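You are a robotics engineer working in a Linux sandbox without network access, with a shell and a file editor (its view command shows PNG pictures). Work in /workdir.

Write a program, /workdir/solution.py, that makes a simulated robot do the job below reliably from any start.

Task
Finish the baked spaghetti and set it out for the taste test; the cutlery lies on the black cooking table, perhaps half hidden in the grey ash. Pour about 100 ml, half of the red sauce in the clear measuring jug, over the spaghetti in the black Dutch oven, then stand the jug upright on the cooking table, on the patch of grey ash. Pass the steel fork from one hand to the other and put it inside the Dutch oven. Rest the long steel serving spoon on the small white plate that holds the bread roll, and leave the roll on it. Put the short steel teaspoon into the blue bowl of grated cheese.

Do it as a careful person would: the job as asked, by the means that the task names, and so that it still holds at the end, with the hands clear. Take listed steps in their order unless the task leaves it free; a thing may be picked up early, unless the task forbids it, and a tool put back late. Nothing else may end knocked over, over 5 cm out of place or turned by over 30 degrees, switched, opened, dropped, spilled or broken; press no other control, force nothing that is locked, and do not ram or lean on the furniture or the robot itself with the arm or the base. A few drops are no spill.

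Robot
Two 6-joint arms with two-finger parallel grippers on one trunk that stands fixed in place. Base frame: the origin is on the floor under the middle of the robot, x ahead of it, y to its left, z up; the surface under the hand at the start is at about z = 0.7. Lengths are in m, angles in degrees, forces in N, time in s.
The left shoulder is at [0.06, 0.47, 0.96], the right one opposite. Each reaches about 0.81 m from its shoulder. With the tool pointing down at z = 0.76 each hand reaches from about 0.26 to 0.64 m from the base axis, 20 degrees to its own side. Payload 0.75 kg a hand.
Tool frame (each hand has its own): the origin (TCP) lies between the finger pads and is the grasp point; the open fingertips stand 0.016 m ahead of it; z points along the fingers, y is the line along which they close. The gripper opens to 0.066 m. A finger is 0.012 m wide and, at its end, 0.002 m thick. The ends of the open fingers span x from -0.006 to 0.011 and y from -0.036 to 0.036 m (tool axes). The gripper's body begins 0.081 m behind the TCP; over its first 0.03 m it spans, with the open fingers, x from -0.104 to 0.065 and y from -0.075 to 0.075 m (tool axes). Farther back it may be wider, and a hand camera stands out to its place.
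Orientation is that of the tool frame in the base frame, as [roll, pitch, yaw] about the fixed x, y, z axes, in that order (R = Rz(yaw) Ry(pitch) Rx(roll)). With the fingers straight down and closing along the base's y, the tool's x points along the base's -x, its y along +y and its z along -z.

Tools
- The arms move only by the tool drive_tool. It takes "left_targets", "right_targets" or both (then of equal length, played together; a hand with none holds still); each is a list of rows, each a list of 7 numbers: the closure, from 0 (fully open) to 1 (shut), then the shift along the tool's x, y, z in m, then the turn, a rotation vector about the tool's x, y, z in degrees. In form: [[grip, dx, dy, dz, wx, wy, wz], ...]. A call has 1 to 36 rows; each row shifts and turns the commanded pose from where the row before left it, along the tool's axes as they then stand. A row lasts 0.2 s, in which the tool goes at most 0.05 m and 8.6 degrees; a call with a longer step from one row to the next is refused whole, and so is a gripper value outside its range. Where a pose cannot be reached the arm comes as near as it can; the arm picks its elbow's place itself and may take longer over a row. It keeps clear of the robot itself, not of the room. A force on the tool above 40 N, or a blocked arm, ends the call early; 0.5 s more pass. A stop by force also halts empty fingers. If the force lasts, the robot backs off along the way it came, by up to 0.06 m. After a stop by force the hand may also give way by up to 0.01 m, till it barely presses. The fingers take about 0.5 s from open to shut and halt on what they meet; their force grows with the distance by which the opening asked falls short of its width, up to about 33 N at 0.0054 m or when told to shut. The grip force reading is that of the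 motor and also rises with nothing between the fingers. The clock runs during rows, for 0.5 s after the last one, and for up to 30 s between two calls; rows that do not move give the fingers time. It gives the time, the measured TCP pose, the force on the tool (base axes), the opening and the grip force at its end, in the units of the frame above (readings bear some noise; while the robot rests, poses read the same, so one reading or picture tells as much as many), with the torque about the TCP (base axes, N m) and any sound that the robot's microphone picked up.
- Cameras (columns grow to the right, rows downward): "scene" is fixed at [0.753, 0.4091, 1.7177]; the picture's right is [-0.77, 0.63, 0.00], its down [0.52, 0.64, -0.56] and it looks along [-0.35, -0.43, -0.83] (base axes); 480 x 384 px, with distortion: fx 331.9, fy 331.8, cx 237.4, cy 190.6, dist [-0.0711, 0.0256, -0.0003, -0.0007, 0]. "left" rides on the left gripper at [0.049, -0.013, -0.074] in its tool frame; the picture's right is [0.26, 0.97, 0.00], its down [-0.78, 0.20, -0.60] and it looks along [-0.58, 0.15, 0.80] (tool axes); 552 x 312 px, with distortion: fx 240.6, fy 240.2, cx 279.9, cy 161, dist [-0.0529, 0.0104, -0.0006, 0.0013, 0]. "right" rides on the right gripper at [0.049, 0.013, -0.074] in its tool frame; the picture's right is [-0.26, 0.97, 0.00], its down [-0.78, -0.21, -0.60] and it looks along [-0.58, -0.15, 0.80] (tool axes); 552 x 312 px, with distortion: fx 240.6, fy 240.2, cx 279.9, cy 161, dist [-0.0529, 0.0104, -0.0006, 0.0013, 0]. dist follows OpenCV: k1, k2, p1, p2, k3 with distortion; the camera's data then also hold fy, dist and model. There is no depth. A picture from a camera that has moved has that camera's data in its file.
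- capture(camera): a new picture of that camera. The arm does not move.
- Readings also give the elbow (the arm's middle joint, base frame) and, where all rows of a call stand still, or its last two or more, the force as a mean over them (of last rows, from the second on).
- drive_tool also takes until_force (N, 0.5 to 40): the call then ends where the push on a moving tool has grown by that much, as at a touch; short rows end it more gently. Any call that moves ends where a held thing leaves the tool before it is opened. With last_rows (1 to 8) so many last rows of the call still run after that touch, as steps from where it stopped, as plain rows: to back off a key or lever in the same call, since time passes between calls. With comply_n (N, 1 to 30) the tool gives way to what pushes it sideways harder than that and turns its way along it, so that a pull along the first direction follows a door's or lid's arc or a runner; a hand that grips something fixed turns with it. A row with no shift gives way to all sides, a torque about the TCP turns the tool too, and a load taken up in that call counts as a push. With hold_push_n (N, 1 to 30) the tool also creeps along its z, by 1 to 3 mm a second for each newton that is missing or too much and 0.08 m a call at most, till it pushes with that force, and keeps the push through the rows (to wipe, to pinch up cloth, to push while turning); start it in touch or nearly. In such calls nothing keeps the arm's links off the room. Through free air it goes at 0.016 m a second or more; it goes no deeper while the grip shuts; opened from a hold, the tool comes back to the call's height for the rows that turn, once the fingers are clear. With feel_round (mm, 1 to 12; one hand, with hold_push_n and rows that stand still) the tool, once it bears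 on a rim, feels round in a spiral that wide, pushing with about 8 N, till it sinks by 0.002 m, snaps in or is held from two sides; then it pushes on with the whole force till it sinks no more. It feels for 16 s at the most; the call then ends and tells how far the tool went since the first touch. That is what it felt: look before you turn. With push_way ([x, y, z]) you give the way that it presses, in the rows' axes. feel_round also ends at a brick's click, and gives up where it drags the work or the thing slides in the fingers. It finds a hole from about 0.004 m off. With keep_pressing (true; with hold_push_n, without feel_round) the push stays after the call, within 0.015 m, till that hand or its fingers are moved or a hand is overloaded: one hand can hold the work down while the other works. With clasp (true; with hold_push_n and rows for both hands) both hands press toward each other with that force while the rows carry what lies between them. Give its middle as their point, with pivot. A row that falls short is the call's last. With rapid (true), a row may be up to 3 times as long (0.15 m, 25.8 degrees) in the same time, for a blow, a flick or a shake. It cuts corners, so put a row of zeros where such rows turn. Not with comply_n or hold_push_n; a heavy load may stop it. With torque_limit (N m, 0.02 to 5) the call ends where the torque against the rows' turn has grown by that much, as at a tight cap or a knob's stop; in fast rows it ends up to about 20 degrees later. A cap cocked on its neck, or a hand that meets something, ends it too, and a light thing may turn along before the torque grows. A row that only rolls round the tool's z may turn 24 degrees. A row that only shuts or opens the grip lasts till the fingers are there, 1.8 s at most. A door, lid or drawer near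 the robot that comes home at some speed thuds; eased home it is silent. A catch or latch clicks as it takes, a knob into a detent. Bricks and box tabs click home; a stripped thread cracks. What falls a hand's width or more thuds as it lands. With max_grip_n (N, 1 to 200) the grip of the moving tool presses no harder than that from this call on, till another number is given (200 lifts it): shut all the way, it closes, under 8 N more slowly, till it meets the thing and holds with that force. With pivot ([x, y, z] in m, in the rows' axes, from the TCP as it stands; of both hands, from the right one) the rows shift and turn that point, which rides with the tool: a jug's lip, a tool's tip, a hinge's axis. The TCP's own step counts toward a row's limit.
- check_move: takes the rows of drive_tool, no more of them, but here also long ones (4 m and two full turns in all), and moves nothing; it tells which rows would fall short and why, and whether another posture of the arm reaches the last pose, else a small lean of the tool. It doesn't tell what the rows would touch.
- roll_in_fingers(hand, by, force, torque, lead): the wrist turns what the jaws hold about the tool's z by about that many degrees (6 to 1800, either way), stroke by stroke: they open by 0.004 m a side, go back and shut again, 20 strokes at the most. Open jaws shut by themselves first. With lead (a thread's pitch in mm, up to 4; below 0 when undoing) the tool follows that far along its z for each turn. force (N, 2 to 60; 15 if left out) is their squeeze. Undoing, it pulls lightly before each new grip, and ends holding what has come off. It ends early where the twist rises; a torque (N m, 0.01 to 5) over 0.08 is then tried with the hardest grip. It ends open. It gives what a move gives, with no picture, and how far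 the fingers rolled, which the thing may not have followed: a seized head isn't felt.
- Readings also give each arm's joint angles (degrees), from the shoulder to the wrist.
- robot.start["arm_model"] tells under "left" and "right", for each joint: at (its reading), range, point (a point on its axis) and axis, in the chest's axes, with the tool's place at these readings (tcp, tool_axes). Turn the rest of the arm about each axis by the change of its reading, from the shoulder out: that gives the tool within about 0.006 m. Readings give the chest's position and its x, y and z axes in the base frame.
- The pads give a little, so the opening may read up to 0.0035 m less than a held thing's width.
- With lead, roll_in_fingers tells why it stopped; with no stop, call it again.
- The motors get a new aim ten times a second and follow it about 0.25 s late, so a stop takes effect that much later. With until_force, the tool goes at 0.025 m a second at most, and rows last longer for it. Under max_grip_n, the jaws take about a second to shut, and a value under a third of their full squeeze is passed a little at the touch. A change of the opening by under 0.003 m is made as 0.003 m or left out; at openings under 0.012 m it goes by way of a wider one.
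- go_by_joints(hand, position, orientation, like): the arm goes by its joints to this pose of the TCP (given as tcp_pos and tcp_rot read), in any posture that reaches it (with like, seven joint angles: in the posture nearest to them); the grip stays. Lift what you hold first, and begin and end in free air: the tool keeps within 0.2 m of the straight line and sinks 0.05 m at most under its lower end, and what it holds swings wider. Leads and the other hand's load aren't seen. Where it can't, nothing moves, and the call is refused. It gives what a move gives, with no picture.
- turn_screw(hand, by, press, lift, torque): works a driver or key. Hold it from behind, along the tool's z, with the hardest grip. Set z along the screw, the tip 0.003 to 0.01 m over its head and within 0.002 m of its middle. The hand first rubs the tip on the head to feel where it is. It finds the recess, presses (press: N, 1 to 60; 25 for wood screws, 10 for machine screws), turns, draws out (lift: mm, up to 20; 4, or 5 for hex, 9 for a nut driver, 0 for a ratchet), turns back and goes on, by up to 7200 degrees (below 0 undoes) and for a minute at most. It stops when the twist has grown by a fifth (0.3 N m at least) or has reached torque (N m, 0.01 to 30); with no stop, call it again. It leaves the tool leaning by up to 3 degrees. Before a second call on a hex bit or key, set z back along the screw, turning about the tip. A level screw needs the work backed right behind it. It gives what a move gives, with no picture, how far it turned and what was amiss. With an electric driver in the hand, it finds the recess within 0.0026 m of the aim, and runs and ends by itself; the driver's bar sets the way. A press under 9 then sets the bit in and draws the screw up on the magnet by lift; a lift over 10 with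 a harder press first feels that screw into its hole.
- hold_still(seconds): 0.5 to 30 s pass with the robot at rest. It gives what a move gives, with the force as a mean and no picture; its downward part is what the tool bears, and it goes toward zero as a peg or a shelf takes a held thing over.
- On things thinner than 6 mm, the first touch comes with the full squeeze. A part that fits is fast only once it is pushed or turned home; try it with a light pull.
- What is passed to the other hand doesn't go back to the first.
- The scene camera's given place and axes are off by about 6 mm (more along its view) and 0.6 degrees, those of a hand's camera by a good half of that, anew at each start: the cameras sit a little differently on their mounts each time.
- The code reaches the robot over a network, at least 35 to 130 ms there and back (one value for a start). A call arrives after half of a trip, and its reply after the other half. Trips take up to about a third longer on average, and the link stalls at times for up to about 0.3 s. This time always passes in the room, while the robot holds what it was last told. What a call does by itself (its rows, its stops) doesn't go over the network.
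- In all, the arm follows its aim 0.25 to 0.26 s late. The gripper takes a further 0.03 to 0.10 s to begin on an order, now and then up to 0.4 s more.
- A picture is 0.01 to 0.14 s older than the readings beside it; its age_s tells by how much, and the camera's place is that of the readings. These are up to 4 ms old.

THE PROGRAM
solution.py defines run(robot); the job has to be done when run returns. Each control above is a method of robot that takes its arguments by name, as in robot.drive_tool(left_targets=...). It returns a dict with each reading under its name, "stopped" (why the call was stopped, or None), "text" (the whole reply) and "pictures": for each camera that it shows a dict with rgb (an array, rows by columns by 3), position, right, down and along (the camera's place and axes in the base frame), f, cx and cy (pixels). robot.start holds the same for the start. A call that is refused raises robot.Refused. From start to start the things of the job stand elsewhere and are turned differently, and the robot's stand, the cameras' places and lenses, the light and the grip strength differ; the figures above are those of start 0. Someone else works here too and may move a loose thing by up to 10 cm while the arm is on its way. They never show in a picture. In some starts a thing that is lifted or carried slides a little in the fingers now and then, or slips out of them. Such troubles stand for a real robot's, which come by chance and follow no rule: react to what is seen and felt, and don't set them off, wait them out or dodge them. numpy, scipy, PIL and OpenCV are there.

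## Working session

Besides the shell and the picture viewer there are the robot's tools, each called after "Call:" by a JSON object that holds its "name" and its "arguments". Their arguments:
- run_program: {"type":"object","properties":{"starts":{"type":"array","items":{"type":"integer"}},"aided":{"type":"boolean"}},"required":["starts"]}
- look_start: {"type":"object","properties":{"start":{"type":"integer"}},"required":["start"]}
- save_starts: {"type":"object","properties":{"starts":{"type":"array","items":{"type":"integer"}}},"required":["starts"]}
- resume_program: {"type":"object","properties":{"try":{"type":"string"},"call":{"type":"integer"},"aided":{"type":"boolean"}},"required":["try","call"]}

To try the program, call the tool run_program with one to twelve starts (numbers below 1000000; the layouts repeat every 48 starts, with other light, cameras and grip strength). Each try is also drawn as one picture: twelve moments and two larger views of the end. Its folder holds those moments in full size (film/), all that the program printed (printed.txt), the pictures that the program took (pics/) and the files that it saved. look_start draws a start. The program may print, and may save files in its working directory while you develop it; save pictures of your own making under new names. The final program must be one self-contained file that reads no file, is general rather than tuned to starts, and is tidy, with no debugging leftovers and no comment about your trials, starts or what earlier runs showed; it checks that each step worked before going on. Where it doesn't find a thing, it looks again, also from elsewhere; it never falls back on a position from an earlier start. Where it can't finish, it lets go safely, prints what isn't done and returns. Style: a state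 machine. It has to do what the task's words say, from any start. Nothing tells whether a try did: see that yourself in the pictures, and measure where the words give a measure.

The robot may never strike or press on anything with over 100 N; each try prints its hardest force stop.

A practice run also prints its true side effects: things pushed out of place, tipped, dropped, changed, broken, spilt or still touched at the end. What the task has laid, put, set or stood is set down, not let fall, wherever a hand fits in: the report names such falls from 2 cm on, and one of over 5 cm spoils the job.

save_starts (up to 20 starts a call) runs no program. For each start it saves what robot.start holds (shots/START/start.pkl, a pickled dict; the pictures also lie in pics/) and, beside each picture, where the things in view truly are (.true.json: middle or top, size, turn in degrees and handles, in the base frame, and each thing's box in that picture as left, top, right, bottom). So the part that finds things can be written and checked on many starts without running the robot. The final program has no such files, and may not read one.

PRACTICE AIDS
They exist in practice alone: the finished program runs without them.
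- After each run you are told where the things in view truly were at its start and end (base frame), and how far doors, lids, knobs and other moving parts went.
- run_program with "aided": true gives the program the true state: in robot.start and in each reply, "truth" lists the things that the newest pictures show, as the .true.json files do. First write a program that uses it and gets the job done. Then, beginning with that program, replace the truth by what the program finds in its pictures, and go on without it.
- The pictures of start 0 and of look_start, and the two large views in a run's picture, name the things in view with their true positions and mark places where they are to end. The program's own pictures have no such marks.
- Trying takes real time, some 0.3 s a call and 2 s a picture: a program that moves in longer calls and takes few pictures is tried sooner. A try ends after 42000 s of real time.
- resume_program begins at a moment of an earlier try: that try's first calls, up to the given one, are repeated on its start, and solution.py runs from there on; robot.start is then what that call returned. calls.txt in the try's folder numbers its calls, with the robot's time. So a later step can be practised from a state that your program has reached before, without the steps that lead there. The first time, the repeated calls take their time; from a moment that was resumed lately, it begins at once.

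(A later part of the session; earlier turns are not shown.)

```bash
cd /workdir && cat src/head.py src/a_geometry.py src/b_views.py src/c_arm.py
```

```text
import contextlib
import copy
import enum
from collections import Counter, namedtuple

import cv2
import numpy as np
from scipy import linalg, ndimage, optimize
from scipy.spatial import cKDTree
from scipy.spatial.distance import cdist
from scipy.spatial.transform import Rotation


# ------------------------------------------------------------------ geometry

UP = np.array([0.0, 0.0, 1.0])
TABLE_Z, TABLE_DEPTH = 0.70, 0.39


def unit(v):
    v = np.asarray(v, float)
    return v / np.maximum(np.linalg.norm(v, axis=-1, keepdims=True), 1e-12)


def wrap(degrees):
    return (np.asarray(degrees) + 180.0) % 360.0 - 180.0


def heading(degrees):
    """Level unit vectors with the given bearings."""
    a = np.radians(degrees)
    return np.stack([np.cos(a), np.sin(a), np.zeros_like(a)], -1)


def bearing(v):
    v = np.asarray(v)
    return np.degrees(np.arctan2(v[..., 1], v[..., 0]))


def shift(x, y=None, z=None):
    """Translations as 4 x 4 poses, from vectors or from their three parts."""
    p = np.asarray(x, float) if y is None else np.stack(np.broadcast_arrays(x, y, z), -1)
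    T = np.tile(np.eye(4), p.shape[:-1] + (1, 1))
    T[..., :3, 3] = p
    return T


def turn(axis, degrees):
    """Rotations about the x, y or z axis as 4 x 4 poses."""
    a = np.radians(np.asarray(degrees, float))
    i, j = {"x": (1, 2), "y": (2, 0), "z": (0, 1)}[axis]
    T = np.tile(np.eye(4), a.shape + (1, 1))
    T[..., i, i] = T[..., j, j] = np.cos(a)
    T[..., j, i] = np.sin(a)
    T[..., i, j] = -np.sin(a)
    return T


def make_pose(R, p):
    T = shift(p)
    T[..., :3, :3] = R
    return T


def inverse(T):
    R = np.swapaxes(T[..., :3, :3], -1, -2)
    return make_pose(R, -(R @ T[..., :3, 3:])[..., 0])


def carry(T, points):
    """Points (n x 3) taken through one pose or many."""
    return np.asarray(points) @ np.swapaxes(T[..., :3, :3], -1, -2) + T[..., None, :3, 3]


def nudged(T, change):
    """Poses shifted by change[:3] and turned about their origins by change[3:] (radians), in base axes."""
    change = np.asarray(change)
    R = Rotation.from_rotvec(change[..., 3:].reshape(-1, 3)).as_matrix().reshape(change.shape[:-1] + (3, 3))
    return make_pose(R @ T[..., :3, :3], T[..., :3, 3] + change[..., :3])


def difference(A, B):
    """The change for which nudged(A, change) is B."""
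    R = B[..., :3, :3] @ np.swapaxes(A[..., :3, :3], -1, -2)
    spin = Rotation.from_matrix(R.reshape(-1, 3, 3)).as_rotvec().reshape(R.shape[:-1])
    return np.concatenate([B[..., :3, 3] - A[..., :3, 3], spin], -1)


def apart(A, B):
    """Distance (m) and angle (degrees) between poses."""
    change = difference(A, B)
    return np.linalg.norm(change[..., :3], axis=-1), np.degrees(np.linalg.norm(change[..., 3:], axis=-1))


def line(A, B):
    """Closely spaced poses along the straight way from A to B."""
    distance, angle = apart(A, B)
    count = int(max(distance / 0.008, angle / 2.5)) + 2
    return nudged(A, np.linspace(0, 1, count)[:, None] * difference(A, B))


def through(*poses):
    return np.concatenate([line(A, B) for A, B in zip(poses, poses[1:])])


def raised(T, height):
    return shift(0, 0, height) @ T


def withdrawn(T, distance):
    return T @ shift(0, 0, -distance)


def combinations(*values):
    """All combinations of the values, as one flat array for each argument."""
    return [v.ravel() for v in np.meshgrid(*values, indexing="ij")]


def cheapest(costs, count):
    """The numbers of at most so many of the least finite costs."""
    return np.argsort(costs, kind="stable")[:min(np.isfinite(costs).sum(), count)]
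# ------------------------------------------------------------------ pictures

# Ranges of log(red / green), log(green / blue), their difference and the brightness.
COLOURS = {
    "sauce": [(0.38, 3.0), (-0.2, 1.5), (0.18, 3.0), (0.15, 1.0)],
    "bread": [(0.16, 0.7), (0.14, 0.9), (-0.4, 0.16), (0.25, 1.0)],
    "blue": [(-1.0, -0.10), (-0.35, 0.25), (-1.0, -0.12), (0.05, 1.0)],
    "cheese": [(-0.1, 0.25), (0.08, 0.5), (-0.4, 0.0), (0.15, 0.55)],
    "pale": [(-0.12, 0.25), (-0.15, 0.3), (-0.25, 0.15), (0.30, 1.0)],
    "slate": [(-0.4, -0.02), (-0.35, 0.15), (-0.25, 0.15), (0.05, 0.45)],
    "black": [(-0.5, 0.7), (-0.5, 0.5), (-0.3, 0.5), (-1.0, 0.19)],
}


class View:
    """A picture with its camera. `tool` is the read pose of the hand that carries the camera."""

    def __init__(self, picture, arm=None):
        self.rgb = np.asarray(picture["rgb"])
        self.height, self.width = self.rgb.shape[:2]
        self.K = np.array([[picture["f"], 0, picture["cx"]],
                           [0, picture.get("fy", picture["f"]), picture["cy"]], [0, 0, 1.0]])
        self.dist = np.array(picture.get("dist", np.zeros(5)), float)
        u, _, vt = np.linalg.svd(np.array([picture["right"], picture["down"], picture["along"]]).T)
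        camera = make_pose(u @ vt, picture["position"])
        self.arm = arm
        self.tool = arm.read.copy() if arm else camera
        self.open_view = arm.open_view(arm.opening) if arm else np.ones(self.rgb.shape[:2], np.float32)
        self.uncluttered = self.open_view
        self.mount = inverse(self.tool) @ camera
        self.basis = arm.error_basis(self.tool) if arm else None
        self.place(self.basis @ arm.error_weights if arm else np.zeros(6))
        self.located = False
        self.colours, self.fields = {}, {}

    def place(self, error):
        """Takes the camera's carrier to be off its reading by `error`."""
        self.error = error
        self.true_tool = nudged(self.tool, error)
        self.pose = self.true_tool @ self.mount
        self.eye = self.pose[:3, 3]

    def local(self, points):
        return (np.asarray(points) - self.eye) @ self.pose[:3, :3]

    def project(self, points):
        return self.to_pixels(self.local(points))

    def to_pixels(self, p):
        depth = np.maximum(p[..., 2], 1e-4)
        x, y = np.clip(p[..., 0] / depth, -3, 3), np.clip(p[..., 1] / depth, -3, 3)
        k1, k2, p1, p2, _ = self.dist
        r2 = x * x + y * y
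        radial = 1 + k1 * r2 + k2 * r2 * r2
        u = x * radial + 2 * p1 * x * y + p2 * (r2 + 2 * x * x)
        v = y * radial + p1 * (r2 + 2 * y * y) + 2 * p2 * x * y
        return np.stack([self.K[0, 0] * u + self.K[0, 2], self.K[1, 1] * v + self.K[1, 2]], -1)

    def slopes(self, pixels):
        pixels = np.asarray(pixels, float).reshape(-1, 1, 2)
        return cv2.undistortPoints(pixels, self.K, self.dist).reshape(-1, 2)

    def rays(self, pixels):
        s = self.slopes(pixels)
        return unit(np.c_[s, np.ones(len(s))] @ self.pose[:3, :3].T)

    def on_level(self, pixels, z):
        rays = self.rays(pixels)
        return self.eye + rays * ((z - self.eye[2]) / np.minimum(rays[:, 2], -1e-3))[:, None]

    def sample(self, image, points):
        """Values of an image of this view at the given points in space; 0 outside the picture."""
        return pick(image, self.project(points))

    def colour(self, name):
        """How well each pixel fits a colour, from -1 to 1; 0 where the view is hidden."""
        if name not in self.colours:
            rgb = cv2.GaussianBlur(self.rgb.astype(np.float32), (0, 0), 0.7) + 6
            warm, yellow = np.log(rgb[..., 0] / rgb[..., 1]), np.log(rgb[..., 1] / rgb[..., 2])
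            values = np.stack([warm, yellow, warm - yellow, rgb.max(-1) / 400], -1)
            low, high = np.array(COLOURS[name], np.float32).T
            inside = np.minimum(values - low, high - values).min(-1)
            self.colours[name] = np.clip(inside / 0.04, -1, 1)
        return self.colours[name] * self.uncluttered

    def edges(self, blur):
        if blur not in self.fields:
            self.fields[blur] = edge_field(self.rgb, self.uncluttered, blur)
        return self.fields[blur]

    def without(self, clouds, table=None):
        """This view less the known things (clouds of points) and all that is not within the table's border."""
        mask = np.ones(self.rgb.shape[:2], np.uint8)
        for cloud in clouds:
            cloud = cloud[self.local(cloud)[:, 2] > 0.03]
            if len(cloud):
                cv2.fillConvexPoly(mask, cv2.convexHull(self.project(cloud).astype(np.int32)), 0)
        if table is not None:
            pixels = np.stack(np.meshgrid(np.arange(0, self.width, 2), np.arange(0, self.height, 2)), -1)
            spots = carry(inverse(table), self.on_level(pixels + 0.5, TABLE_Z)).reshape(pixels.shape[:2] + (3,))
            inside = (spots[..., 0] > 0.006) & (spots[..., 0] < TABLE_DEPTH - 0.008) & (spots[..., 1] < -0.006)
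            mask &= cv2.resize(inside.astype(np.uint8), (self.width, self.height), interpolation=cv2.INTER_NEAREST)
        other = copy.copy(self)
        other.uncluttered = self.uncluttered * cv2.erode(mask, np.ones((5, 5)))
        other.fields = {}
        return other


def edge_field(rgb, usable, blur):
    """The direction of the edge at each pixel as (cos 2a, sin 2a), shortened where the edge is faint."""
    image = np.sqrt(rgb.astype(np.float32) + 8)
    dx, dy = (cv2.Scharr(image, -1, *order, scale=1 / 32) for order in ((1, 0), (0, 1)))
    mean = np.full((1, 3), 1 / 3, np.float32)
    xx, yy, xy = (cv2.transform(a * b, mean) for a, b in ((dx, dx), (dy, dy), (dx, dy)))
    strength = (xx + yy + 0.006) ** 0.75
    field = np.dstack([(yy - xx) / strength * usable, -2 * xy / strength * usable])
    return cv2.GaussianBlur(field, (0, 0), blur)


def doubled(directions):
    """Plane directions as (cos 2a, sin 2a)."""
    x, y = directions[..., 0], directions[..., 1]
    return np.stack([x * x - y * y, 2 * x * y], -1) / (x * x + y * y + 1e-12)[..., None]


def pick(image, pixels):
    """Interpolated values of an image at pixels (... x 2); 0 outside the picture."""
    shape = pixels.shape[:-1]
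    count = int(np.prod(shape))
    flat = np.zeros((-(-max(count, 1) // 1024) * 1024, 2), np.float32)
    flat[:count] = pixels.reshape(-1, 2)
    values = cv2.remap(image, flat.reshape(-1, 1024, 2), None, cv2.INTER_LINEAR)
    return values.reshape((-1,) + image.shape[2:])[:count].reshape(shape + image.shape[2:])


def level_grid(low, high, step, z):
    """Points of a level grid; rows run along x and columns along y."""
    x, y = np.meshgrid(np.arange(low[0], high[0], step), np.arange(low[1], high[1], step), indexing="ij")
    return np.stack([x, y, np.full_like(x, z)], -1)


class TableMap:
    """Landmarks on the table top, by which the true poses of the hands are found.

    The joint readings are some degrees off. Each picture is matched to the landmarks, and a
    bundle adjustment then fits the landmarks, the pictures' poses and each arm's error model.
    """

    LOW, HIGH = (0.17, -0.25), (0.72, 0.50)
    LEVEL, LEVEL_SPREAD, ASH_DEPTH = TABLE_Z + 0.003, 0.004, 0.0062
    SPREAD = np.r_[[0.0015] * 3, [np.radians(0.4)] * 3]
    FOUNDING_VIEWS, LATER_VIEWS = 8, 6

    def __init__(self, arms):
        self.arms = arms
        self.sift = cv2.SIFT_create(contrastThreshold=0.012)
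        self.views = []
        self.points = np.zeros((0, 3))
        self.looks = np.zeros((0, 128), np.float32)
        self.heights = np.zeros(0)
        self.sightings = []

    def features(self, view):
        """Places, looks and likely heights of the marks that a picture shows on the table."""
        step = 0.001
        grid = level_grid(self.LOW, self.HIGH, step, self.LEVEL)
        pixels = view.project(grid)
        grain = max(view.eye[2] - self.LEVEL, 0.05) / view.K[0, 0]
        grey = cv2.GaussianBlur(cv2.cvtColor(view.rgb, cv2.COLOR_RGB2GRAY), (0, 0), 0.4 * step / grain)
        usable = (pick(view.uncluttered, pixels) > 0.99) & (unit(view.eye - grid)[..., 2] > 0.35)
        keys, looks = self.sift.detectAndCompute(pick(grey, pixels), cv2.erode(usable.astype(np.uint8), np.ones((7, 7))))
        if looks is None:
            return np.zeros((0, 3)), np.zeros((0, 128), np.float32), np.zeros(0)
        cells = np.array([key.pt[::-1] for key in keys])
        rounded, first = np.unique(np.round(cells).astype(int), axis=0, return_index=True)
        points = np.c_[self.LOW + cells[first] * step, np.full(len(first), self.LEVEL)]
        ash, seen = (cv2.blur(layer.astype(np.float32), (45, 45))[tuple(rounded.T)]
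                     for layer in (usable & (pick(view.colour("pale"), pixels) > 0), usable))
        return points, looks[first], TABLE_Z + self.ASH_DEPTH * (ash / seen) ** 3

    def match(self, points, looks, within):
        """Pairs (feature, landmark) that look alike, lie near each other and agree on one plane."""
        if len(points) < 12 or len(self.points) < 12:
            return np.zeros((2, 0), int)
        gaps = (looks ** 2).sum(1)[:, None] + (self.looks ** 2).sum(1) - 2 * looks @ self.looks.T
        near = np.hypot(*(np.subtract.outer(points[:, k], self.points[:, k]) for k in (0, 1))) < within
        gaps = np.where(near, gaps, np.inf)
        best = gaps.argmin(1)
        least = gaps.min(1)
        elsewhere = np.hypot(*(np.subtract.outer(self.points[best, k], self.points[:, k]) for k in (0, 1))) > 0.004
        ours = np.flatnonzero((least < 0.68 * np.where(elsewhere, gaps, np.inf).min(1)) & (least < 300 ** 2))
        if len(ours) < 12:
            return np.zeros((2, 0), int)
        _, agree = cv2.findHomography(points[ours, :2], self.points[best[ours], :2], cv2.RANSAC, 0.003, maxIters=5000)
        ours = ours[agree[:, 0] > 0] if agree is not None else ours[:0]
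        return np.array([ours, best[ours]])

    def add(self, view):
        """Finds the true pose of a view, if it shows enough of the landmarks. The first views found the map."""
        points, looks, heights = self.features(view)
        ours, theirs = self.match(points, looks, 0.09)
        if self.views and len(ours) < 16:
            return
        if len(self.views) == self.FOUNDING_VIEWS + self.LATER_VIEWS:
            del self.views[self.FOUNDING_VIEWS], self.sightings[self.FOUNDING_VIEWS]
        new = np.setdiff1d(np.arange(len(points) if len(self.views) < self.FOUNDING_VIEWS else 0), ours)
        if len(self.points):
            crowd = cKDTree(self.points).query_ball_point(points[new], 0.01, return_length=True)
            new = new[crowd < 14]
        marks = np.r_[theirs, len(self.points) + np.arange(len(new))].astype(int)
        pixels = view.project(points[np.r_[ours, new].astype(int)])
        self.sightings.append((marks, view.slopes(pixels) if len(pixels) else pixels))
        self.points = np.vstack([self.points, points[new]])
        self.looks = np.vstack([self.looks, looks[new]])
        self.heights = np.r_[self.heights, heights[new]]
        self.views.append(view)
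        view.located = True
        self.adjust()

    def adjust(self, rounds=6):
        views, count = self.views, len(self.views)
        seen_in = np.concatenate([np.full(len(marks), k) for k, (marks, _) in enumerate(self.sightings)])
        marks = np.concatenate([marks for marks, _ in self.sightings])
        slopes = np.vstack([slopes for _, slopes in self.sightings])
< truncated lines 346-372 >
...0])
            np.add.at(VP, (mark, which), view_t @ by_point)
            rise = self.heights[used] - self.points[used, 2]
            flat = self.LEVEL_SPREAD ** 2 / (self.LEVEL_SPREAD ** 2 + rise ** 2) ** 2
            plane = np.c_[self.points[used, :2], np.ones(len(used))]
            PP[:, 2, 2] += flat
            gp[:, 2] += flat * (plane @ np.linalg.solve(plane.T * flat @ plane, plane.T * flat @ rise))
            PP = np.linalg.inv(PP + np.eye(3))
            VP = VP.reshape(len(used), 6 * count, 3)
            reduced = VP @ PP
            errors = np.concatenate([view.error for view in views])
            H = linalg.block_diag(*VV) + prior - np.tensordot(reduced, VP, ((0, 2), (0, 2)))
            g = gv.ravel() - prior @ errors - np.tensordot(reduced, gp, ((0, 2), (0, 1)))
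            change = np.linalg.solve(H, g)
            self.points[used] += (PP @ (gp - change @ VP)[:, :, None])[..., 0]
            for view, step in zip(views, change.reshape(count, 6)):
                view.place(difference(view.tool, nudged(view.true_tool, step)))

        for view, (own, slopes) in zip(views, self.sightings):
            alone = ~np.isin(own, used)
            rays = np.c_[slopes[alone], np.ones(alone.sum())] @ view.pose[:3, :3].T
            self.points[own[alone]] = view.eye + rays * ((self.LEVEL - view.eye[2]) / rays[:, 2:])
        for arm in self.arms:
            own = [view for view in views if view.arm is arm]
            if own:
                weights = [1 / self.SPREAD] * (len(own) - 1) + [2.5 / self.SPREAD]
                basis = np.vstack([view.basis * weight[:, None] for view, weight in zip(own, weights)])
                errors = np.concatenate([view.error * weight for view, weight in zip(own, weights)])
                arm.error_weights = np.linalg.solve(basis.T @ basis + np.eye(basis.shape[1]), basis.T @ errors)

    def prior(self):
        """Inverse covariance of all views' pose errors; views of one arm share its error model."""
        size = 6 * len(self.views)
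        spread = np.zeros((size, size))
        for i, a in enumerate(self.views):
            for j, b in enumerate(self.views):
                block = spread[6 * i:6 * i + 6, 6 * j:6 * j + 6]
                if a.arm is b.arm:
                    block += a.basis @ b.basis.T
                if i == j:
                    block += np.diag(self.SPREAD ** 2)
        return np.linalg.inv(spread)


# ------------------------------------------------------------------ arms

class Setback(Exception):
    """A step did not go as planned; the state machine decides how to go on."""


FULL_OPENING, RELEASE = 0.066, 0.016
TIP, CAMERA = 0.016, (0.047, 0.0, -0.096)
# Cross sections of a finger: tool z, least and greatest tool x, thickness.
FINGER = np.array([[TIP, -0.006, 0.006, 0.003], [-0.030, -0.014, 0.016, 0.026],
                   [-0.050, -0.022, 0.026, 0.038], [-0.081, -0.020, 0.024, 0.036]])
# The gripper's body, cameras and wrist as balls: tool x, y, z and radius.
PALM = np.array([[x, y, -0.099, 0.019] for x in (-0.01, 0.01) for y in np.linspace(-0.058, 0.058, 7)]
                + [[-0.080, 0, -0.108, 0.031], [-0.045, 0, -0.110, 0.022]]
                + [[CAMERA[0], y, CAMERA[2], 0.019] for y in (-0.012, 0.012)] + [[0, 0, z, 0.038] for z in (-0.135, -0.165, -0.195)])


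def finger_section(z):
    return [np.interp(-z, -FINGER[:, 0], FINGER[:, k]) for k in (1, 2, 3)]


def hand_balls(opening):
    balls = []
    for z in (0.013, 0.007, 0.0, -0.008, -0.018, -0.030, -0.045, -0.062):
        low, high, thickness = finger_section(z)
        radius = max(thickness / 2, 0.003)
        balls += [[x, side * (opening + thickness) / 2, z, radius]
                  for x in (low + radius * 0.8, high - radius * 0.8) for side in (-1, 1)]
    return np.vstack([balls, PALM])


class Arm:
    """One arm. Poses given to it are true poses of the TCP; it converts them to its own readings."""

    ELBOW = np.array([0.06, 0.0, 0.3])
    FOREARM, HAND = 0.3, 0.1997
    LOWEST = np.array([-170, -95, 30, -160, 14, -169.0])
    HIGHEST = np.array([170, 67, 168, 160, 118, 169.0])
    SAG = np.array([0, 0.9, 0.25, 0, 0, 0])
    FRICTION = np.array([0.18, 0.8, 0.45, 0.25, 0.25, 0.25])

    def __init__(self, robot, name):
        self.robot, self.name = robot, name
        start = robot.start
        self.shoulder = np.array(start["arm_model"][name]["point"][1]) + start["chest position"]
        self.note(start)
        self.command = self.read.copy()
        self.closure = 0.0
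        self.lag = np.c_[self.SAG, self.FRICTION]
        self.lag_spread = np.eye(2) * (0.3 * self.FRICTION[:, None, None]) ** 2
        self.error_weights = np.zeros(self.error_basis(self.read).shape[-1])
        self.held = self.grips = None
        self.masks = {}
        self.camera = View(start["pictures"][name])
        self.mount = inverse(self.read) @ self.camera.pose

    def note(self, reply):
        R = Rotation.from_euler("xyz", reply[self.name + "_tcp_rot"], degrees=True).as_matrix()
        self.read = make_pose(R, reply[self.name + "_tcp_pos"])
        self.opening = reply[self.name + "_gripper_width"]
        self.reply = reply

    # kinematics

    def frames(self, q):
        """The frames of the six joints and of the TCP."""
        q = np.moveaxis(np.asarray(q), -1, 0)
        waist = shift(self.shoulder) @ turn("z", q[0])
        upper = waist @ turn("y", q[1])
        fore = upper @ shift(self.ELBOW) @ turn("y", q[2])
        roll = fore @ shift(0, 0, self.FOREARM) @ turn("z", q[3])
        wrist = roll @ turn("y", q[4])
        hand = wrist @ turn("z", q[5])
        return waist, upper, fore, roll, wrist, hand, hand @ shift(0, 0, self.HAND)

    def forward(self, q):
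        return self.frames(q)[-1]

    def joints(self, T):
        """Joint angles with the elbow up and the wrist bent down; the arm is stretched where T is too far."""
        wrist = T[..., :3, 3] - self.HAND * T[..., :3, 2] - self.shoulder
        upper, offset = np.linalg.norm(self.ELBOW), np.degrees(np.arctan2(self.ELBOW[0], self.ELBOW[2]))
        span = np.linalg.norm(wrist, axis=-1)

        def arccos(x):
            return np.degrees(np.arccos(np.clip(x, -1, 1)))

        waist = bearing(wrist)
        elbow = arccos((span ** 2 - upper ** 2 - self.FOREARM ** 2) / (2 * upper * self.FOREARM)) + offset
        lift = arccos(wrist[..., 2] / span) - arccos((span ** 2 + upper ** 2 - self.FOREARM ** 2) / (2 * upper * span)) - offset
        M = turn("y", -lift - elbow) @ turn("z", -waist) @ T
        twist = np.degrees(np.arctan2(M[..., 2, 1], -M[..., 2, 0]))
        return np.stack([waist, lift, elbow, bearing(M[..., :3, 2]), arccos(M[..., 2, 2]), twist], -1)

    def leeway(self, q):
        """Degrees left to the nearest joint limit."""
        return np.minimum(q - self.LOWEST, self.HIGHEST - q).min(-1)

    def reach(self, T):
        """The leeway of the joints at true poses."""
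        leeway = self.leeway(self.joints(T))
        close = np.abs(leeway) < 20
        leeway[close] = self.leeway(self.joints(self.as_read(T[close])))
        return leeway

    def error_basis(self, T):
        """The ways in which the true pose may differ from a read one, each scaled to its usual size:
        joint offsets, sag of the joints, a misplaced base and a misplaced camera."""
        frames = self.frames(self.joints(T))
        tcp = T[..., :3, 3]
        columns = []

        def swing(axis, pivot, degrees):
            axis = np.broadcast_to(axis, tcp.shape) * np.radians(degrees)
            columns.append(np.concatenate([np.cross(axis, tcp - pivot), axis], -1))

        def slide(axis, metres):
            columns.append(np.concatenate([np.broadcast_to(axis, tcp.shape) * metres, 0 * tcp], -1))

        weight_at = tcp - 0.1 * T[..., :3, 2]
        for frame, along, offset, sag in zip(frames, (2, 1, 1, 2, 1, 2), (1.5, 1.5, 1.5, 3, 2, 2.5), (0, 1, 2, 8, 8, 0)):
            axis, pivot = frame[..., :3, along], frame[..., :3, 3]
            swing(axis, pivot, offset)
            if sag:
                swing(axis, pivot, sag * (np.cross(weight_at - pivot, -UP) * axis).sum(-1, keepdims=True))
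        for k in range(3):
            slide(np.eye(3)[k], 0.007)
            swing(np.eye(3)[k], self.shoulder, 1.2)
            slide(T[..., :3, k], 0.004)
            swing(T[..., :3, k], tcp, 1.0)
        return np.stack(columns, -1)

    def as_true(self, T):
        return nudged(T, self.error_basis(T) @ self.error_weights)

    def as_read(self, T):
        read = T
        for _ in range(2):
            read = nudged(T, -self.error_basis(read) @ self.error_weights)
        return read

    @property
    def pose(self):
        return self.as_true(self.read)

    @property
    def load(self):
        """Points on the held thing, in the tool frame."""
        return carry(inverse(self.held.grip), self.held.shape.rough) if self.held else None

    def balls(self, T, opening=None, load=None):
        """Centres and radii of balls that cover the arm, the hand and a load (points in the tool frame)."""
        hand = hand_balls(self.opening if opening is None else opening)
        if load is not None:
            hand = np.vstack([hand, np.c_[load, np.full(len(load), 0.002)]])
        frames = self.frames(self.joints(T))
        elbow, wrist = frames[2][..., None, :3, 3], frames[3][..., None, :3, 3]
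        forearm = elbow + np.linspace(0, 0.87, 8)[:, None] * (wrist - elbow)
        return np.concatenate([carry(T, hand[:, :3]), forearm], -2), np.r_[hand[:, 3], [0.034] * 8]

    def open_view(self, opening):
        """Where the hand's camera sees past the fingers (1) and where not (0)."""
        key = round(opening / 0.002)
        if key not in self.masks:
            mask = np.ones(self.camera.rgb.shape[:2], np.uint8)
            for side in (-1, 1):
                slices = []
                for z in np.linspace(TIP, -0.064, 17):
                    low, high, thickness = finger_section(z)
                    corners = [[x, side * (opening / 2 + y), z] for x in (low, high + 0.001) for y in (0, thickness + 0.002)]
                    slices.append(self.camera.to_pixels(carry(inverse(self.mount), corners)))
                for pair in zip(slices, slices[1:]):
                    cv2.fillConvexPoly(mask, cv2.convexHull(np.vstack(pair).astype(np.int32)), 0)
            self.masks[key] = cv2.erode(mask, np.ones((15, 15))).astype(np.float32)
        return self.masks[key]

    # motion

    def take_command(self):
        """Makes the pose at which the arm stands its commanded pose."""
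        pose = self.forward(self.joints(self.read) - self.lag[:, 0])
        angles = Rotation.from_matrix(pose[:3, :3]).as_euler("xyz", degrees=True)
        try:
            self.note(self.robot.go_by_joints(hand=self.name, position=pose[:3, 3].tolist(), orientation=angles.tolist(),
                                              like=self.reply[self.name + "_joint angles"]))
            self.command = pose
        except self.robot.Refused:
            self.command = self.read.copy()

    def send(self, commands, **options):
        """Drives through commanded poses, one to a row."""
        for first in range(0, len(commands), 36):
            poses = np.concatenate([[self.command], commands[first:first + 36]])
            steps = inverse(poses[:-1]) @ poses[1:]
            turns = Rotation.from_matrix(steps[:, :3, :3]).as_rotvec(degrees=True)
            rows = np.c_[np.full(len(steps), self.closure), steps[:, :3, 3], turns].tolist()
            reply = self.robot.drive_tool(**{self.name + "_targets": rows}, **options)
            self.note(reply)
            self.command = poses[-1]
            if reply["stopped"] or "out of reach" in reply["text"]:
                self.take_command()
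                raise Setback(f"the {self.name} arm was held up ({reply['stopped'] or 'out of reach'})")

    def follow(self, path, pace=1.0, free=True):
        """Moves along true poses at a share of full pace, with a lead against the joints' sag and friction.
        Free moves, which touch nothing, serve to learn both."""
        now = self.joints(self.read)
        q = self.joints(self.as_read(path))
        q += np.linspace(1, 0, len(q))[:, None] ** 4 * wrap(now - q[0])
        poses = self.forward(q)
        distance, angle = apart(poses[:-1], poses[1:])
        effort = np.maximum(np.maximum(distance / 0.028, angle / 6.0), np.abs(np.diff(q, axis=0)).max(1) / 9.0)
        effort = np.r_[0, np.cumsum(effort / pace + 1e-9)]
        count = int(np.ceil(effort[-1])) + 2
        speed = np.minimum(np.minimum(np.arange(count) + 1, count - np.arange(count)), 3)
        times = np.cumsum(speed) / speed.sum() * effort[-1]
        q = np.stack([np.interp(times, effort, q[:, k]) for k in range(6)], -1)

        sag, friction = self.lag.T
        lead = np.clip((self.joints(self.command) - now + sag) / friction, -1, 1)
        commands, last = [self.command], now
        for row in q:
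            lead, last = np.clip(lead + (row - last) / 0.06, -1, 1), row
            aim = self.forward(row - sag + lead * friction)
            distance, angle = apart(commands[-1], aim)
            parts = int(max(distance / 0.046, angle / 8.0)) + 1
            commands += list(nudged(commands[-1], np.outer(np.arange(1, parts + 1) / parts, difference(commands[-1], aim))))
        self.send(np.array(commands[1:]))
        if free:
            self.learn_lag(self.joints(self.read) - q[-1], lead, np.abs(q[-1] - now)[1:].max())

    def learn_lag(self, miss, lead, travel):
        """One step of a Kalman filter for each joint's sag and friction; both change with the posture."""
        drift = self.FRICTION * (0.08 + 0.008 * min(travel, 40))
        spread = self.lag_spread + np.eye(2) * drift[:, None, None] ** 2
        effect = np.c_[np.ones(6), -lead]
        shared = (spread @ effect[..., None])[..., 0]
        noise = 0.08 ** 2 + ((1 - np.abs(lead)) * self.FRICTION) ** 2
        gain = shared / ((effect * shared).sum(1) + noise)[:, None]
        self.lag += gain * np.clip(miss, -1.5, 1.5)[:, None]
        self.lag[:, 1] = np.clip(self.lag[:, 1], 0.2 * self.FRICTION, 3 * self.FRICTION)
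        self.lag_spread = spread - gain[:, :, None] * shared[:, None]

    def settle(self, goal, within=0.0015, tries=4):
        """Corrects the pose until the TCP is near the goal; returns the distance left."""
        for _ in range(tries):
            distance, angle = apart(self.pose, goal)
            if distance < within and angle < within * 500:
                break
            self.follow(line(self.pose, goal), 0.4)
        return apart(self.pose, goal)[0]

    def set_opening(self, opening, **options):
        self.closure = float(np.clip(1 - opening / FULL_OPENING, 0, 1))
        self.send(np.array([self.command] * 2), **options)

    def wait(self, seconds):
        self.note(self.robot.hold_still(seconds=seconds))
```

```bash
cd /workdir && cat src/d_things.py src/e_room.py
```

```text
# ------------------------------------------------------------------ things

PORTION = 100.0
SAUCE_RADIUS, SAUCE_BOTTOM = 0.0497, 0.005


def resampled(curve, step):
    """Evenly spaced points along a polyline, and its directions there."""
    curve = np.asarray(curve, float)
    along = np.r_[0, np.cumsum(np.linalg.norm(np.diff(curve, axis=0), axis=1))]
    marks = np.linspace(0, along[-1], max(int(along[-1] / step), 1) + 1)
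    ends = np.stack([np.interp(marks, along, part) for part in curve.T], -1)
    return (ends[1:] + ends[:-1]) / 2, unit(np.diff(ends, axis=0))


def ring(radius, z, count=72):
    return heading(np.linspace(0, 360, count + 1)) * np.reshape(radius, (-1, 1)) + UP * z


def turned_surface(profile, step=0.007):
    """Points on the surface that a profile of (radius, height) sweeps round the z axis."""
    samples = np.vstack([profile[:1], resampled(profile, step)[0], profile[-1:]])
    return np.vstack([ring(r, z, int(2 * np.pi * r / step) + 1) for r, z in samples])


def thinned(points, spacing):
    """Some of the points, the outermost first, such that none is farther than `spacing` from them."""
    kept, gaps = [], np.linalg.norm(points - points.mean(0), axis=1) + 1
    while gaps.max() > spacing:
        kept.append(points[gaps.argmax()])
        gaps = np.minimum(gaps, np.linalg.norm(points - kept[-1], axis=1))
    return np.array(kept)


class Shape:
    """A thing's form in its own frame, whose origin is on the table under it.

    `curves` show as edges in pictures, `patches` are points of known colour and `surface` serves to
    keep clear of the thing. `usual` is the evidence that pictures give of it. A round thing has a `radius`;
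    one whose turn can be seen has a `lever`.
    """

    def __init__(self, curves, surface, usual, patches=(), radius=0.0, lever=0.0, step=0.006):
        parts = [resampled(curve, step) for curve in curves]
        self.outline, self.tangents = (np.vstack(part) for part in zip(*parts))
        self.surface, self.usual, self.patches, self.radius, self.lever = surface, usual, patches, radius, lever
        self.rough = thinned(surface, 3 * step)
        self.height = surface[:, 2].max()


class Cutlery(Shape):
    """A piece of cutlery, from its stations (x towards the head, half width, height of its edge)."""

    def __init__(self, stations, usual, extra=()):
        self.stations = np.array(stations)
        sides = [self.stations * [1, side, 1] for side in (1, -1)]
        edge = np.vstack([resampled(self.stations, 0.005)[0], self.stations[[0, -1]]])
        surface = np.vstack([edge * [1, share, 1] for share in (-1, 0, 1)])
        super().__init__(sides + list(extra), surface, usual, lever=self.stations[-1, 0], step=0.004)

    def at(self, x):
        """The point of the middle line at x."""
        return np.stack([x, np.zeros_like(x), np.interp(x, self.stations[:, 0], self.stations[:, 2])], -1)


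def spoon_bowl(first, last, half_width, low, high):
    a = np.radians(np.linspace(12, 180, 12))
    share = (1 - np.cos(a)) / 2
    return np.c_[first + (last - first) * share, half_width * np.sin(a) * (1 + 0.1 * np.cos(a)), low + (high - low) * share].tolist()


def jug_shape(volume):
    """The jug with so many ml of sauce, its handle along x."""
    level = SAUCE_BOTTOM + volume * 1e-6 / (np.pi * SAUCE_RADIUS ** 2)
    rim = ring(0.0595 + 0.012 * np.exp(-((np.linspace(0, 360, 145) - 180) / 17) ** 2), 0.145, 144)
    bar = np.array([[0.060, 0, 0.134], [0.085, 0, 0.134], [0.096, 0, 0.128], [0.099, 0, 0.115], [0.099, 0, 0.040]])
    sides = [bar + [0, y, 0] for y in (-0.01, 0.01)]
    surface = np.vstack([turned_surface([(0.049, 0), (0.060, 0.145)]), rim] + [resampled(side, 0.005)[0] for side in sides])
    patches = [("sauce", np.vstack([ring(0.02, level, 6), ring(0.04, level, 12)]), 1.0)]
    return Shape([rim, ring(SAUCE_RADIUS, level)] + sides, surface, 0.63, patches, radius=0.06, lever=0.1, step=0.005)


def table_shape():
    """The left end of the table, from its near left corner."""
    def border(inset):
        return np.array([[inset, -0.42, 0], [inset, -inset, 0], [TABLE_DEPTH - 0.03, -inset, 0]])

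    patches = [("slate", resampled(border(inset), 0.02)[0], weight) for inset, weight in ((0.018, 1.0), (-0.012, -1.0))]
    return Shape([border(0.0), border(0.005)], border(0.0), 0.85, patches, lever=0.4, step=0.015)


SHAPES = {
    "table": table_shape(),
    "jug": jug_shape(2 * PORTION),
    "oven": Shape([ring(0.161, 0.153), ring(0.143, 0.09)],
                  turned_surface([(0.15, 0), (0.165, 0.11), (0.192, 0.135), (0.165, 0.155), (0.146, 0.155), (0.14, 0.115),
                                  (0.115, 0.115), (0.10, 0.10), (0.0, 0.102)], 0.009), 0.7,
                  [("pale", np.vstack([ring(0.06, 0.09, 8), ring(0.13, 0.09, 24)]), 2.0), ("pale", ring(0.153, 0.15, 24), -2.0)],
                  0.163, step=0.012),
    "plate": Shape([ring(0.080, 0.019)], turned_surface([(0.045, 0.009), (0.080, 0.019)], 0.005), 1.5,
                   [("bread", ring(0.015, 0.04, 8), 0.6), ("pale", ring(0.068, 0.017, 16), 1.0), ("pale", ring(0.092, 0.02, 16), -0.5)], 0.08),
    "roll": Shape([ring(0.044, 0.024)], turned_surface([(0.042, 0.012), (0.045, 0.022), (0.040, 0.034), (0.026, 0.046), (0.0, 0.051)], 0.005), 0.7,
                  [("bread", ring(0.034, 0.03, 16), 1.5), ("bread", ring(0.056, 0.035, 16), -1.5)], 0.045),
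    "bowl": Shape([ring(0.0525, 0.055)], turned_surface([(0.035, 0.0), (0.046, 0.025), (0.0525, 0.056), (0.042, 0.033), (0.0, 0.033)], 0.005), 0.8,
                  [("blue", ring(0.047, 0.05, 16), 1.0), ("cheese", ring(0.015, 0.025, 8), 0.7)], 0.0525),
    "serving spoon": Cutlery([[-0.134, 0.002, 0.002], [-0.128, 0.009, 0.002], [-0.08, 0.0078, 0.004], [-0.03, 0.006, 0.011],
                              [0.015, 0.0037, 0.017], [0.044, 0.004, 0.018]] + spoon_bowl(0.052, 0.134, 0.0288, 0.016, 0.018), 0.8),
    "fork": Cutlery([[-0.0975, 0.002, 0.002], [-0.093, 0.0052, 0.002], [-0.04, 0.0045, 0.0065], [0.002, 0.0027, 0.011],
                     [0.014, 0.003, 0.012], [0.035, 0.0104, 0.008], [0.048, 0.0125, 0.006], [0.07, 0.012, 0.009],
                     [0.0975, 0.0105, 0.019]], 0.7,
                    [[[0.05, y, 0.006], [0.07, y, 0.009], [0.0975, y, 0.019]] for y in (-0.0065, 0, 0.0065)]),
    "teaspoon": Cutlery([[-0.07, 0.001, 0.001], [-0.066, 0.0045, 0.001], [-0.045, 0.0038, 0.003], [0.005, 0.0019, 0.0105],
                         [0.021, 0.0022, 0.0125]] + spoon_bowl(0.026, 0.069, 0.0145, 0.011, 0.011), 0.6),
}
CUTLERY = ("serving spoon", "fork", "teaspoon")


class Thing:
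    """A thing of the job. `pose` is None until it is found; while it is held, `grip` is the tool's pose in its frame."""

    def __init__(self, name, pose=None):
        self.name, self.shape, self.pose = name, SHAPES[name], pose
        self.grip = None
        self.strength = 1.0
        self.done = False

    @property
    def centre(self):
        return self.pose[:3, 3]

    @property
    def standing(self):
        """Whether it rests at a known place."""
        return self.pose is not None and self.grip is None

    def points(self):
        return carry(self.pose, self.shape.surface)

    @contextlib.contextmanager
    def supposed_at(self, pose):
        """Lets a plan take the thing to be somewhere else, or nowhere."""
        real = self.pose
        self.pose = pose
        try:
            yield
        finally:
            self.pose = real


def lying(x, y, yaw):
    """Poses of things that stand or lie on the table."""
    return shift(x, y, TABLE_Z) @ turn("z", yaw)


class Grips:
    """Ways to take a thing: poses of the tool in its frame, their costs, the fingers' opening on the way in,
    and the least and the greatest opening once they hold it."""

    def __init__(self, poses, costs, opening, widths):
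        self.poses, self.costs, self.opening, self.widths = poses, costs + np.zeros(len(poses)), opening, widths
        self.release = min(opening, np.mean(widths) + RELEASE)

    def priced(self, costs):
        """Those of the grips that have a finite cost."""
        return Grips(self.poses[np.isfinite(costs)], costs[np.isfinite(costs)], self.opening, self.widths)


def edge_grips(name, places, leans=(-35, -18, 0, 18, 35)):
    """From above on the edges of a handle, leaning along it, the fingertips clear of the table."""
    x, lean, flip = combinations(places, leans, (0, 180))
    spots, angle = SHAPES[name].at(x), np.radians(np.abs(lean))
    depth = np.minimum((spots[:, 2] - 0.002 - 0.005 * np.sin(angle)) / np.cos(angle), 0.009)
    poses = shift(spots) @ turn("y", 180 + lean) @ turn("z", flip) @ shift(0, 0, depth - TIP)
    return Grips(poses, np.abs(x) / 0.025 + (lean / 35) ** 2 + (0.009 - depth) / 0.004, 0.028, (0.0004, 0.016))


def side_grips(places):
    """From the side on the flat faces of the fork's handle, to take it from the other hand."""
    x, side, flip = combinations(places, (-90, 90), (0, 180))
    poses = shift(SHAPES["fork"].at(x)) @ turn("x", side) @ turn("z", flip) @ shift(0, 0, -0.003)
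    return Grips(poses, 0.0, 0.034, (0.0004, 0.012))


def wall_grips():
    """On the jug's wall, away from the handle and the spout."""
    side, angle, flip = combinations((-1, 1), np.arange(35, 146, 15), (-90, 90))
    poses = turn("z", side * angle) @ shift(0.0585, 0, 0.145) @ turn("y", 5) @ turn("x", 180) @ turn("z", flip) @ shift(0, 0, 0.022)
    return Grips(poses, 0.0, 0.036, (0.001, 0.007))


# For pouring, one finger lies on the handle's bar and the other inside the wall, so that the jug cannot swing.
POURING_GRIPS = Grips(shift(0.0775, 0, 0.108) @ turn("x", 180) @ turn("z", [-90, 90]), [0.0, 1.0], FULL_OPENING, (0.042, 0.054))
PASSING_GRIPS = side_grips((-0.05, -0.062, -0.074))
GRIPS = {
    "jug": wall_grips(),
    "serving spoon": edge_grips("serving spoon", (-0.02, -0.005, 0.01, 0.025)),
    "fork": edge_grips("fork", (-0.02, -0.008, 0.004), (-18, 0, 18, 35)),
    "teaspoon": edge_grips("teaspoon", (-0.014, -0.004, 0.006)),
}


def fork_in_oven():
    """On its edge, as the second hand holds it, across the middle of the food."""
    yaw, roll = combinations(np.arange(0, 360, 20), (-90, -65, 65, 90))
    return turn("z", yaw) @ shift(0, 0, 0.119) @ turn("y", 2) @ turn("x", roll) @ shift(0, 0, -0.006)


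def spoon_on_plate():
    """On a chord of the plate, its narrow neck beside the roll."""
    yaw, side = combinations(np.arange(0, 360, 15), (-1, 1))
    return turn("z", yaw) @ shift(-0.039, side * 0.055, 0.014) @ turn("y", -3)


def teaspoon_in_bowl():
    """Head down on the cheese, its handle over the rim."""
    yaw, pitch = combinations(np.arange(0, 360, 15), (20, 30))
    return turn("z", yaw) @ shift(0.012, 0, 0.036) @ turn("y", pitch) @ shift(-0.047, 0, 0)


# What each piece of cutlery goes to, and its possible poses in that thing's frame.
HOMES = {"fork": ("oven", fork_in_oven()), "serving spoon": ("plate", spoon_on_plate()), "teaspoon": ("bowl", teaspoon_in_bowl())}
# ------------------------------------------------------------------ the room

class Room:
    """What is known of the surroundings, and the ways through them.
    `floor` is the height under which a moving arm must not go unless it is at work there."""

    PLATFORM_EDGE, PLATFORM_TOP = 0.18, 0.835
    RAILING_TOP = 1.13
    OVER_ALL, OVER_TABLE = 0.87, 0.725
    DIRECTIONS = unit([d for d in np.ndindex(3, 3, 3) if d != (1, 1, 1)] - np.ones(3))

    def __init__(self, arms):
        self.left, self.right = self.arms = arms
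        self.things = {name: Thing(name) for name in ("oven", "plate", "roll", "bowl", "jug") + CUTLERY}
        self.table = Thing("table")
        self.floor = self.OVER_ALL

    @property
    def wall(self):
        """Where the wind shield and the railing stand behind the table."""
        return self.table.centre[0] + TABLE_DEPTH if self.table.standing else 0.59

    def obstacles(self, ignore=(), arm=None):
        """A search tree of points on the things, and on an arm."""
        clouds = [thing.points() for thing in self.things.values() if thing.standing and thing not in ignore]
        if arm:
            centres, radii = arm.balls(arm.pose, load=arm.load)
            clouds.append((centres[:, None] + radii[:, None, None] * self.DIRECTIONS).reshape(-1, 3))
        return cKDTree(np.vstack(clouds + [[[9.0, 9.0, 9.0]]]), 32, compact_nodes=False, balanced_tree=False)

    def other(self, arm):
        return self.left if arm is self.right else self.right

    def gaps(self, tree, centres, radii, floor=0.0):
        """The free space round balls."""
        x, z = centres[..., 0], centres[..., 2]
        gap = np.minimum(tree.query(centres, distance_upper_bound=0.08)[0], 0.08)
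        gap = np.minimum(gap, np.maximum(self.wall - x, z - self.RAILING_TOP))
        gap = np.minimum(gap, np.hypot(np.maximum(x - self.PLATFORM_EDGE, 0), np.maximum(z - self.PLATFORM_TOP, 0)))
        return np.minimum(gap, z - floor) - radii

    def free_space(self, arm, poses, tree, opening=None, load=None, floor=0.0):
        """The least free space round an arm at each of the poses; -1 where its camera would meet its forearm."""
        centres, radii = arm.balls(poses, opening, load)
        folded = np.linalg.norm(centres[:, -8:] - carry(poses, [CAMERA]), axis=-1).min(-1) < 0.072
        return np.where(folded, -1.0, self.gaps(tree, centres, radii, floor).min(-1))

    def clearance(self, arm, poses, tree, opening=None, load=None, floor=0.0):
        """Like the free space, but also -1 where the arm cannot take the pose."""
        result = np.where(arm.reach(poses) > 0, 0.0, -1.0)
        result[result == 0] = self.free_space(arm, poses[result == 0], tree, opening, load, floor)
        return result

    def difficulty(self, arm, poses, opening, ignore):
        """The cost of taking or leaving something at each of the poses; infinite where the hand does not fit in."""
        ways = np.stack([poses, withdrawn(poses, 0.035), withdrawn(poses, 0.075), raised(poses, 0.07)])
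        leeway, tree = arm.reach(ways).min(0), self.obstacles(ignore)
        gap = np.where(leeway > 2, 1.0, -1.0)
        for way in ways:
            gap[gap > 0.006] = np.minimum(gap[gap > 0.006], self.free_space(arm, way[gap > 0.006], tree, opening))
        return np.where(gap > 0.006, np.maximum(0.022 - gap, 0) / 0.006 + np.maximum(12 - leeway, 0) / 5, np.inf)

    def passable(self, arm, path, tree, floor, margin):
        """Whether the arm can follow a path; near its ends it may be as close to things as it is at those ends."""
        q = arm.joints(path)
        if np.abs(np.diff(q, axis=0)).max() > 25:
            return False
        gaps = self.clearance(arm, path, tree, load=arm.load, floor=floor)
        travelled = np.r_[0, np.cumsum(apart(path[:-1], path[1:])[0])]
        needed = np.minimum(gaps[0] - 0.003 + 0.15 * travelled, gaps[-1] - 0.003 + 0.15 * (travelled[-1] - travelled))
        if gaps[0] < -0.5:
            gaps, needed = gaps[travelled > 0.02], 0 * needed[travelled > 0.02]
        return bool(len(gaps) and np.all(gaps >= np.clip(needed, -0.02, margin)))

    def route(self, arm, goal):
        """A free path to a pose, or None."""
        start, tree = arm.pose, self.obstacles(arm=self.other(arm))
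        demands = [(self.OVER_ALL - 0.02, 0.03)] * (arm.held is None) + [(self.floor, 0.03), (self.floor, 0.012)]
        for floor, margin in demands:
            for height in min(start[2, 3], goal[2, 3]) + np.array([0, 0.015, 0.04, 0.08, 0.13, 0.18, 0.24, 0.30]):
                A, B = (raised(T, max(0, height - T[2, 3])) for T in (start, goal))
                for middle in self.ways(arm, A, B):
                    path = np.concatenate([line(start, A), middle, line(B, goal)])
                    if self.passable(arm, path, tree, floor, margin):
                        return path
        return None

    @staticmethod
    def ways(arm, A, B):
        """Ways from A to B. They keep an upright hand upright."""
        a, b = arm.joints(A), arm.joints(B)
        share = np.linspace(0, 1, int(np.abs(b - a).max() / 1.5) + 2)[:, None]
        for bulge in (0, 12, 25):
            yield arm.forward(a + share * (b - a) + np.sin(np.pi * share) * [0, -bulge, 0.6 * bulge, 0, 0.4 * bulge, 0])
        yield line(A, B)

    def outlooks(self, arm, points, distance, slants, earlier=()):
        """Poses from which the arm's camera sees most of the points, best first.
        Directions from which earlier views have seen a point count for less."""
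        points = np.asarray(points)
        slant, side, aim, roll = combinations(slants, np.arange(0, 360, 30), (-6, -22), np.arange(0, 360, 20))
        cameras = (shift(points.mean(0)) @ turn("z", side) @ turn("y", 180 - slant) @ shift(0, 0, -distance)
                   @ turn("z", roll) @ turn("x", aim))
        poses = cameras @ inverse(arm.mount)
        usable = self.clearance(arm, poses, self.obstacles(arm=self.other(arm)), load=arm.load, floor=self.floor) > 0.025
        usable &= arm.leeway(arm.joints(poses)) > 8
        poses, cameras = poses[usable], cameras[usable]
        if not len(poses):
            return poses
        eyes = cameras[:, None, :3, 3]
        gain = pick(arm.open_view(arm.opening), arm.camera.to_pixels(carry(inverse(cameras), points)))
        gain *= self.unhidden(eyes, points)
        for view in earlier:
            alike = np.exp(-(np.linalg.norm(unit(eyes - points) - unit(view.eye - points), axis=-1) / 0.5) ** 2)
            gain *= 1 - view.sample(view.open_view, points) * (0.3 + 0.6 * alike)
        travel = np.abs(arm.joints(poses) - arm.joints(arm.read)).max(1)
        return poses[np.argsort(-gain.sum(1) * (1 - travel / 1200))]

    def unhidden(self, eyes, points):
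        """Whether the lines from the eyes to the points pass by the platform and the tall things."""
        rise = eyes - points
        spots = points + rise * ((self.PLATFORM_TOP - points[:, 2]) / rise[..., 2])[..., None]
        free = (spots[..., 0] > self.PLATFORM_EDGE) | (points[:, 2] > self.PLATFORM_TOP)
        for thing in self.things.values():
            if not (thing.standing and thing.shape.radius):
                continue
            centre, top = thing.pose[:3, 3], thing.pose[2, 3] + thing.shape.height
            outside = np.linalg.norm((points - centre)[:, :2], axis=-1) > thing.shape.radius + 0.05 * (thing.name == "jug")
            for share in (0.5, 1.0):
                spots = points + rise * (share * np.maximum(top - points[:, 2], 0) / rise[..., 2])[..., None]
                free &= ~outside | (np.linalg.norm((spots - centre)[..., :2], axis=-1) > thing.shape.radius)
        return free
```

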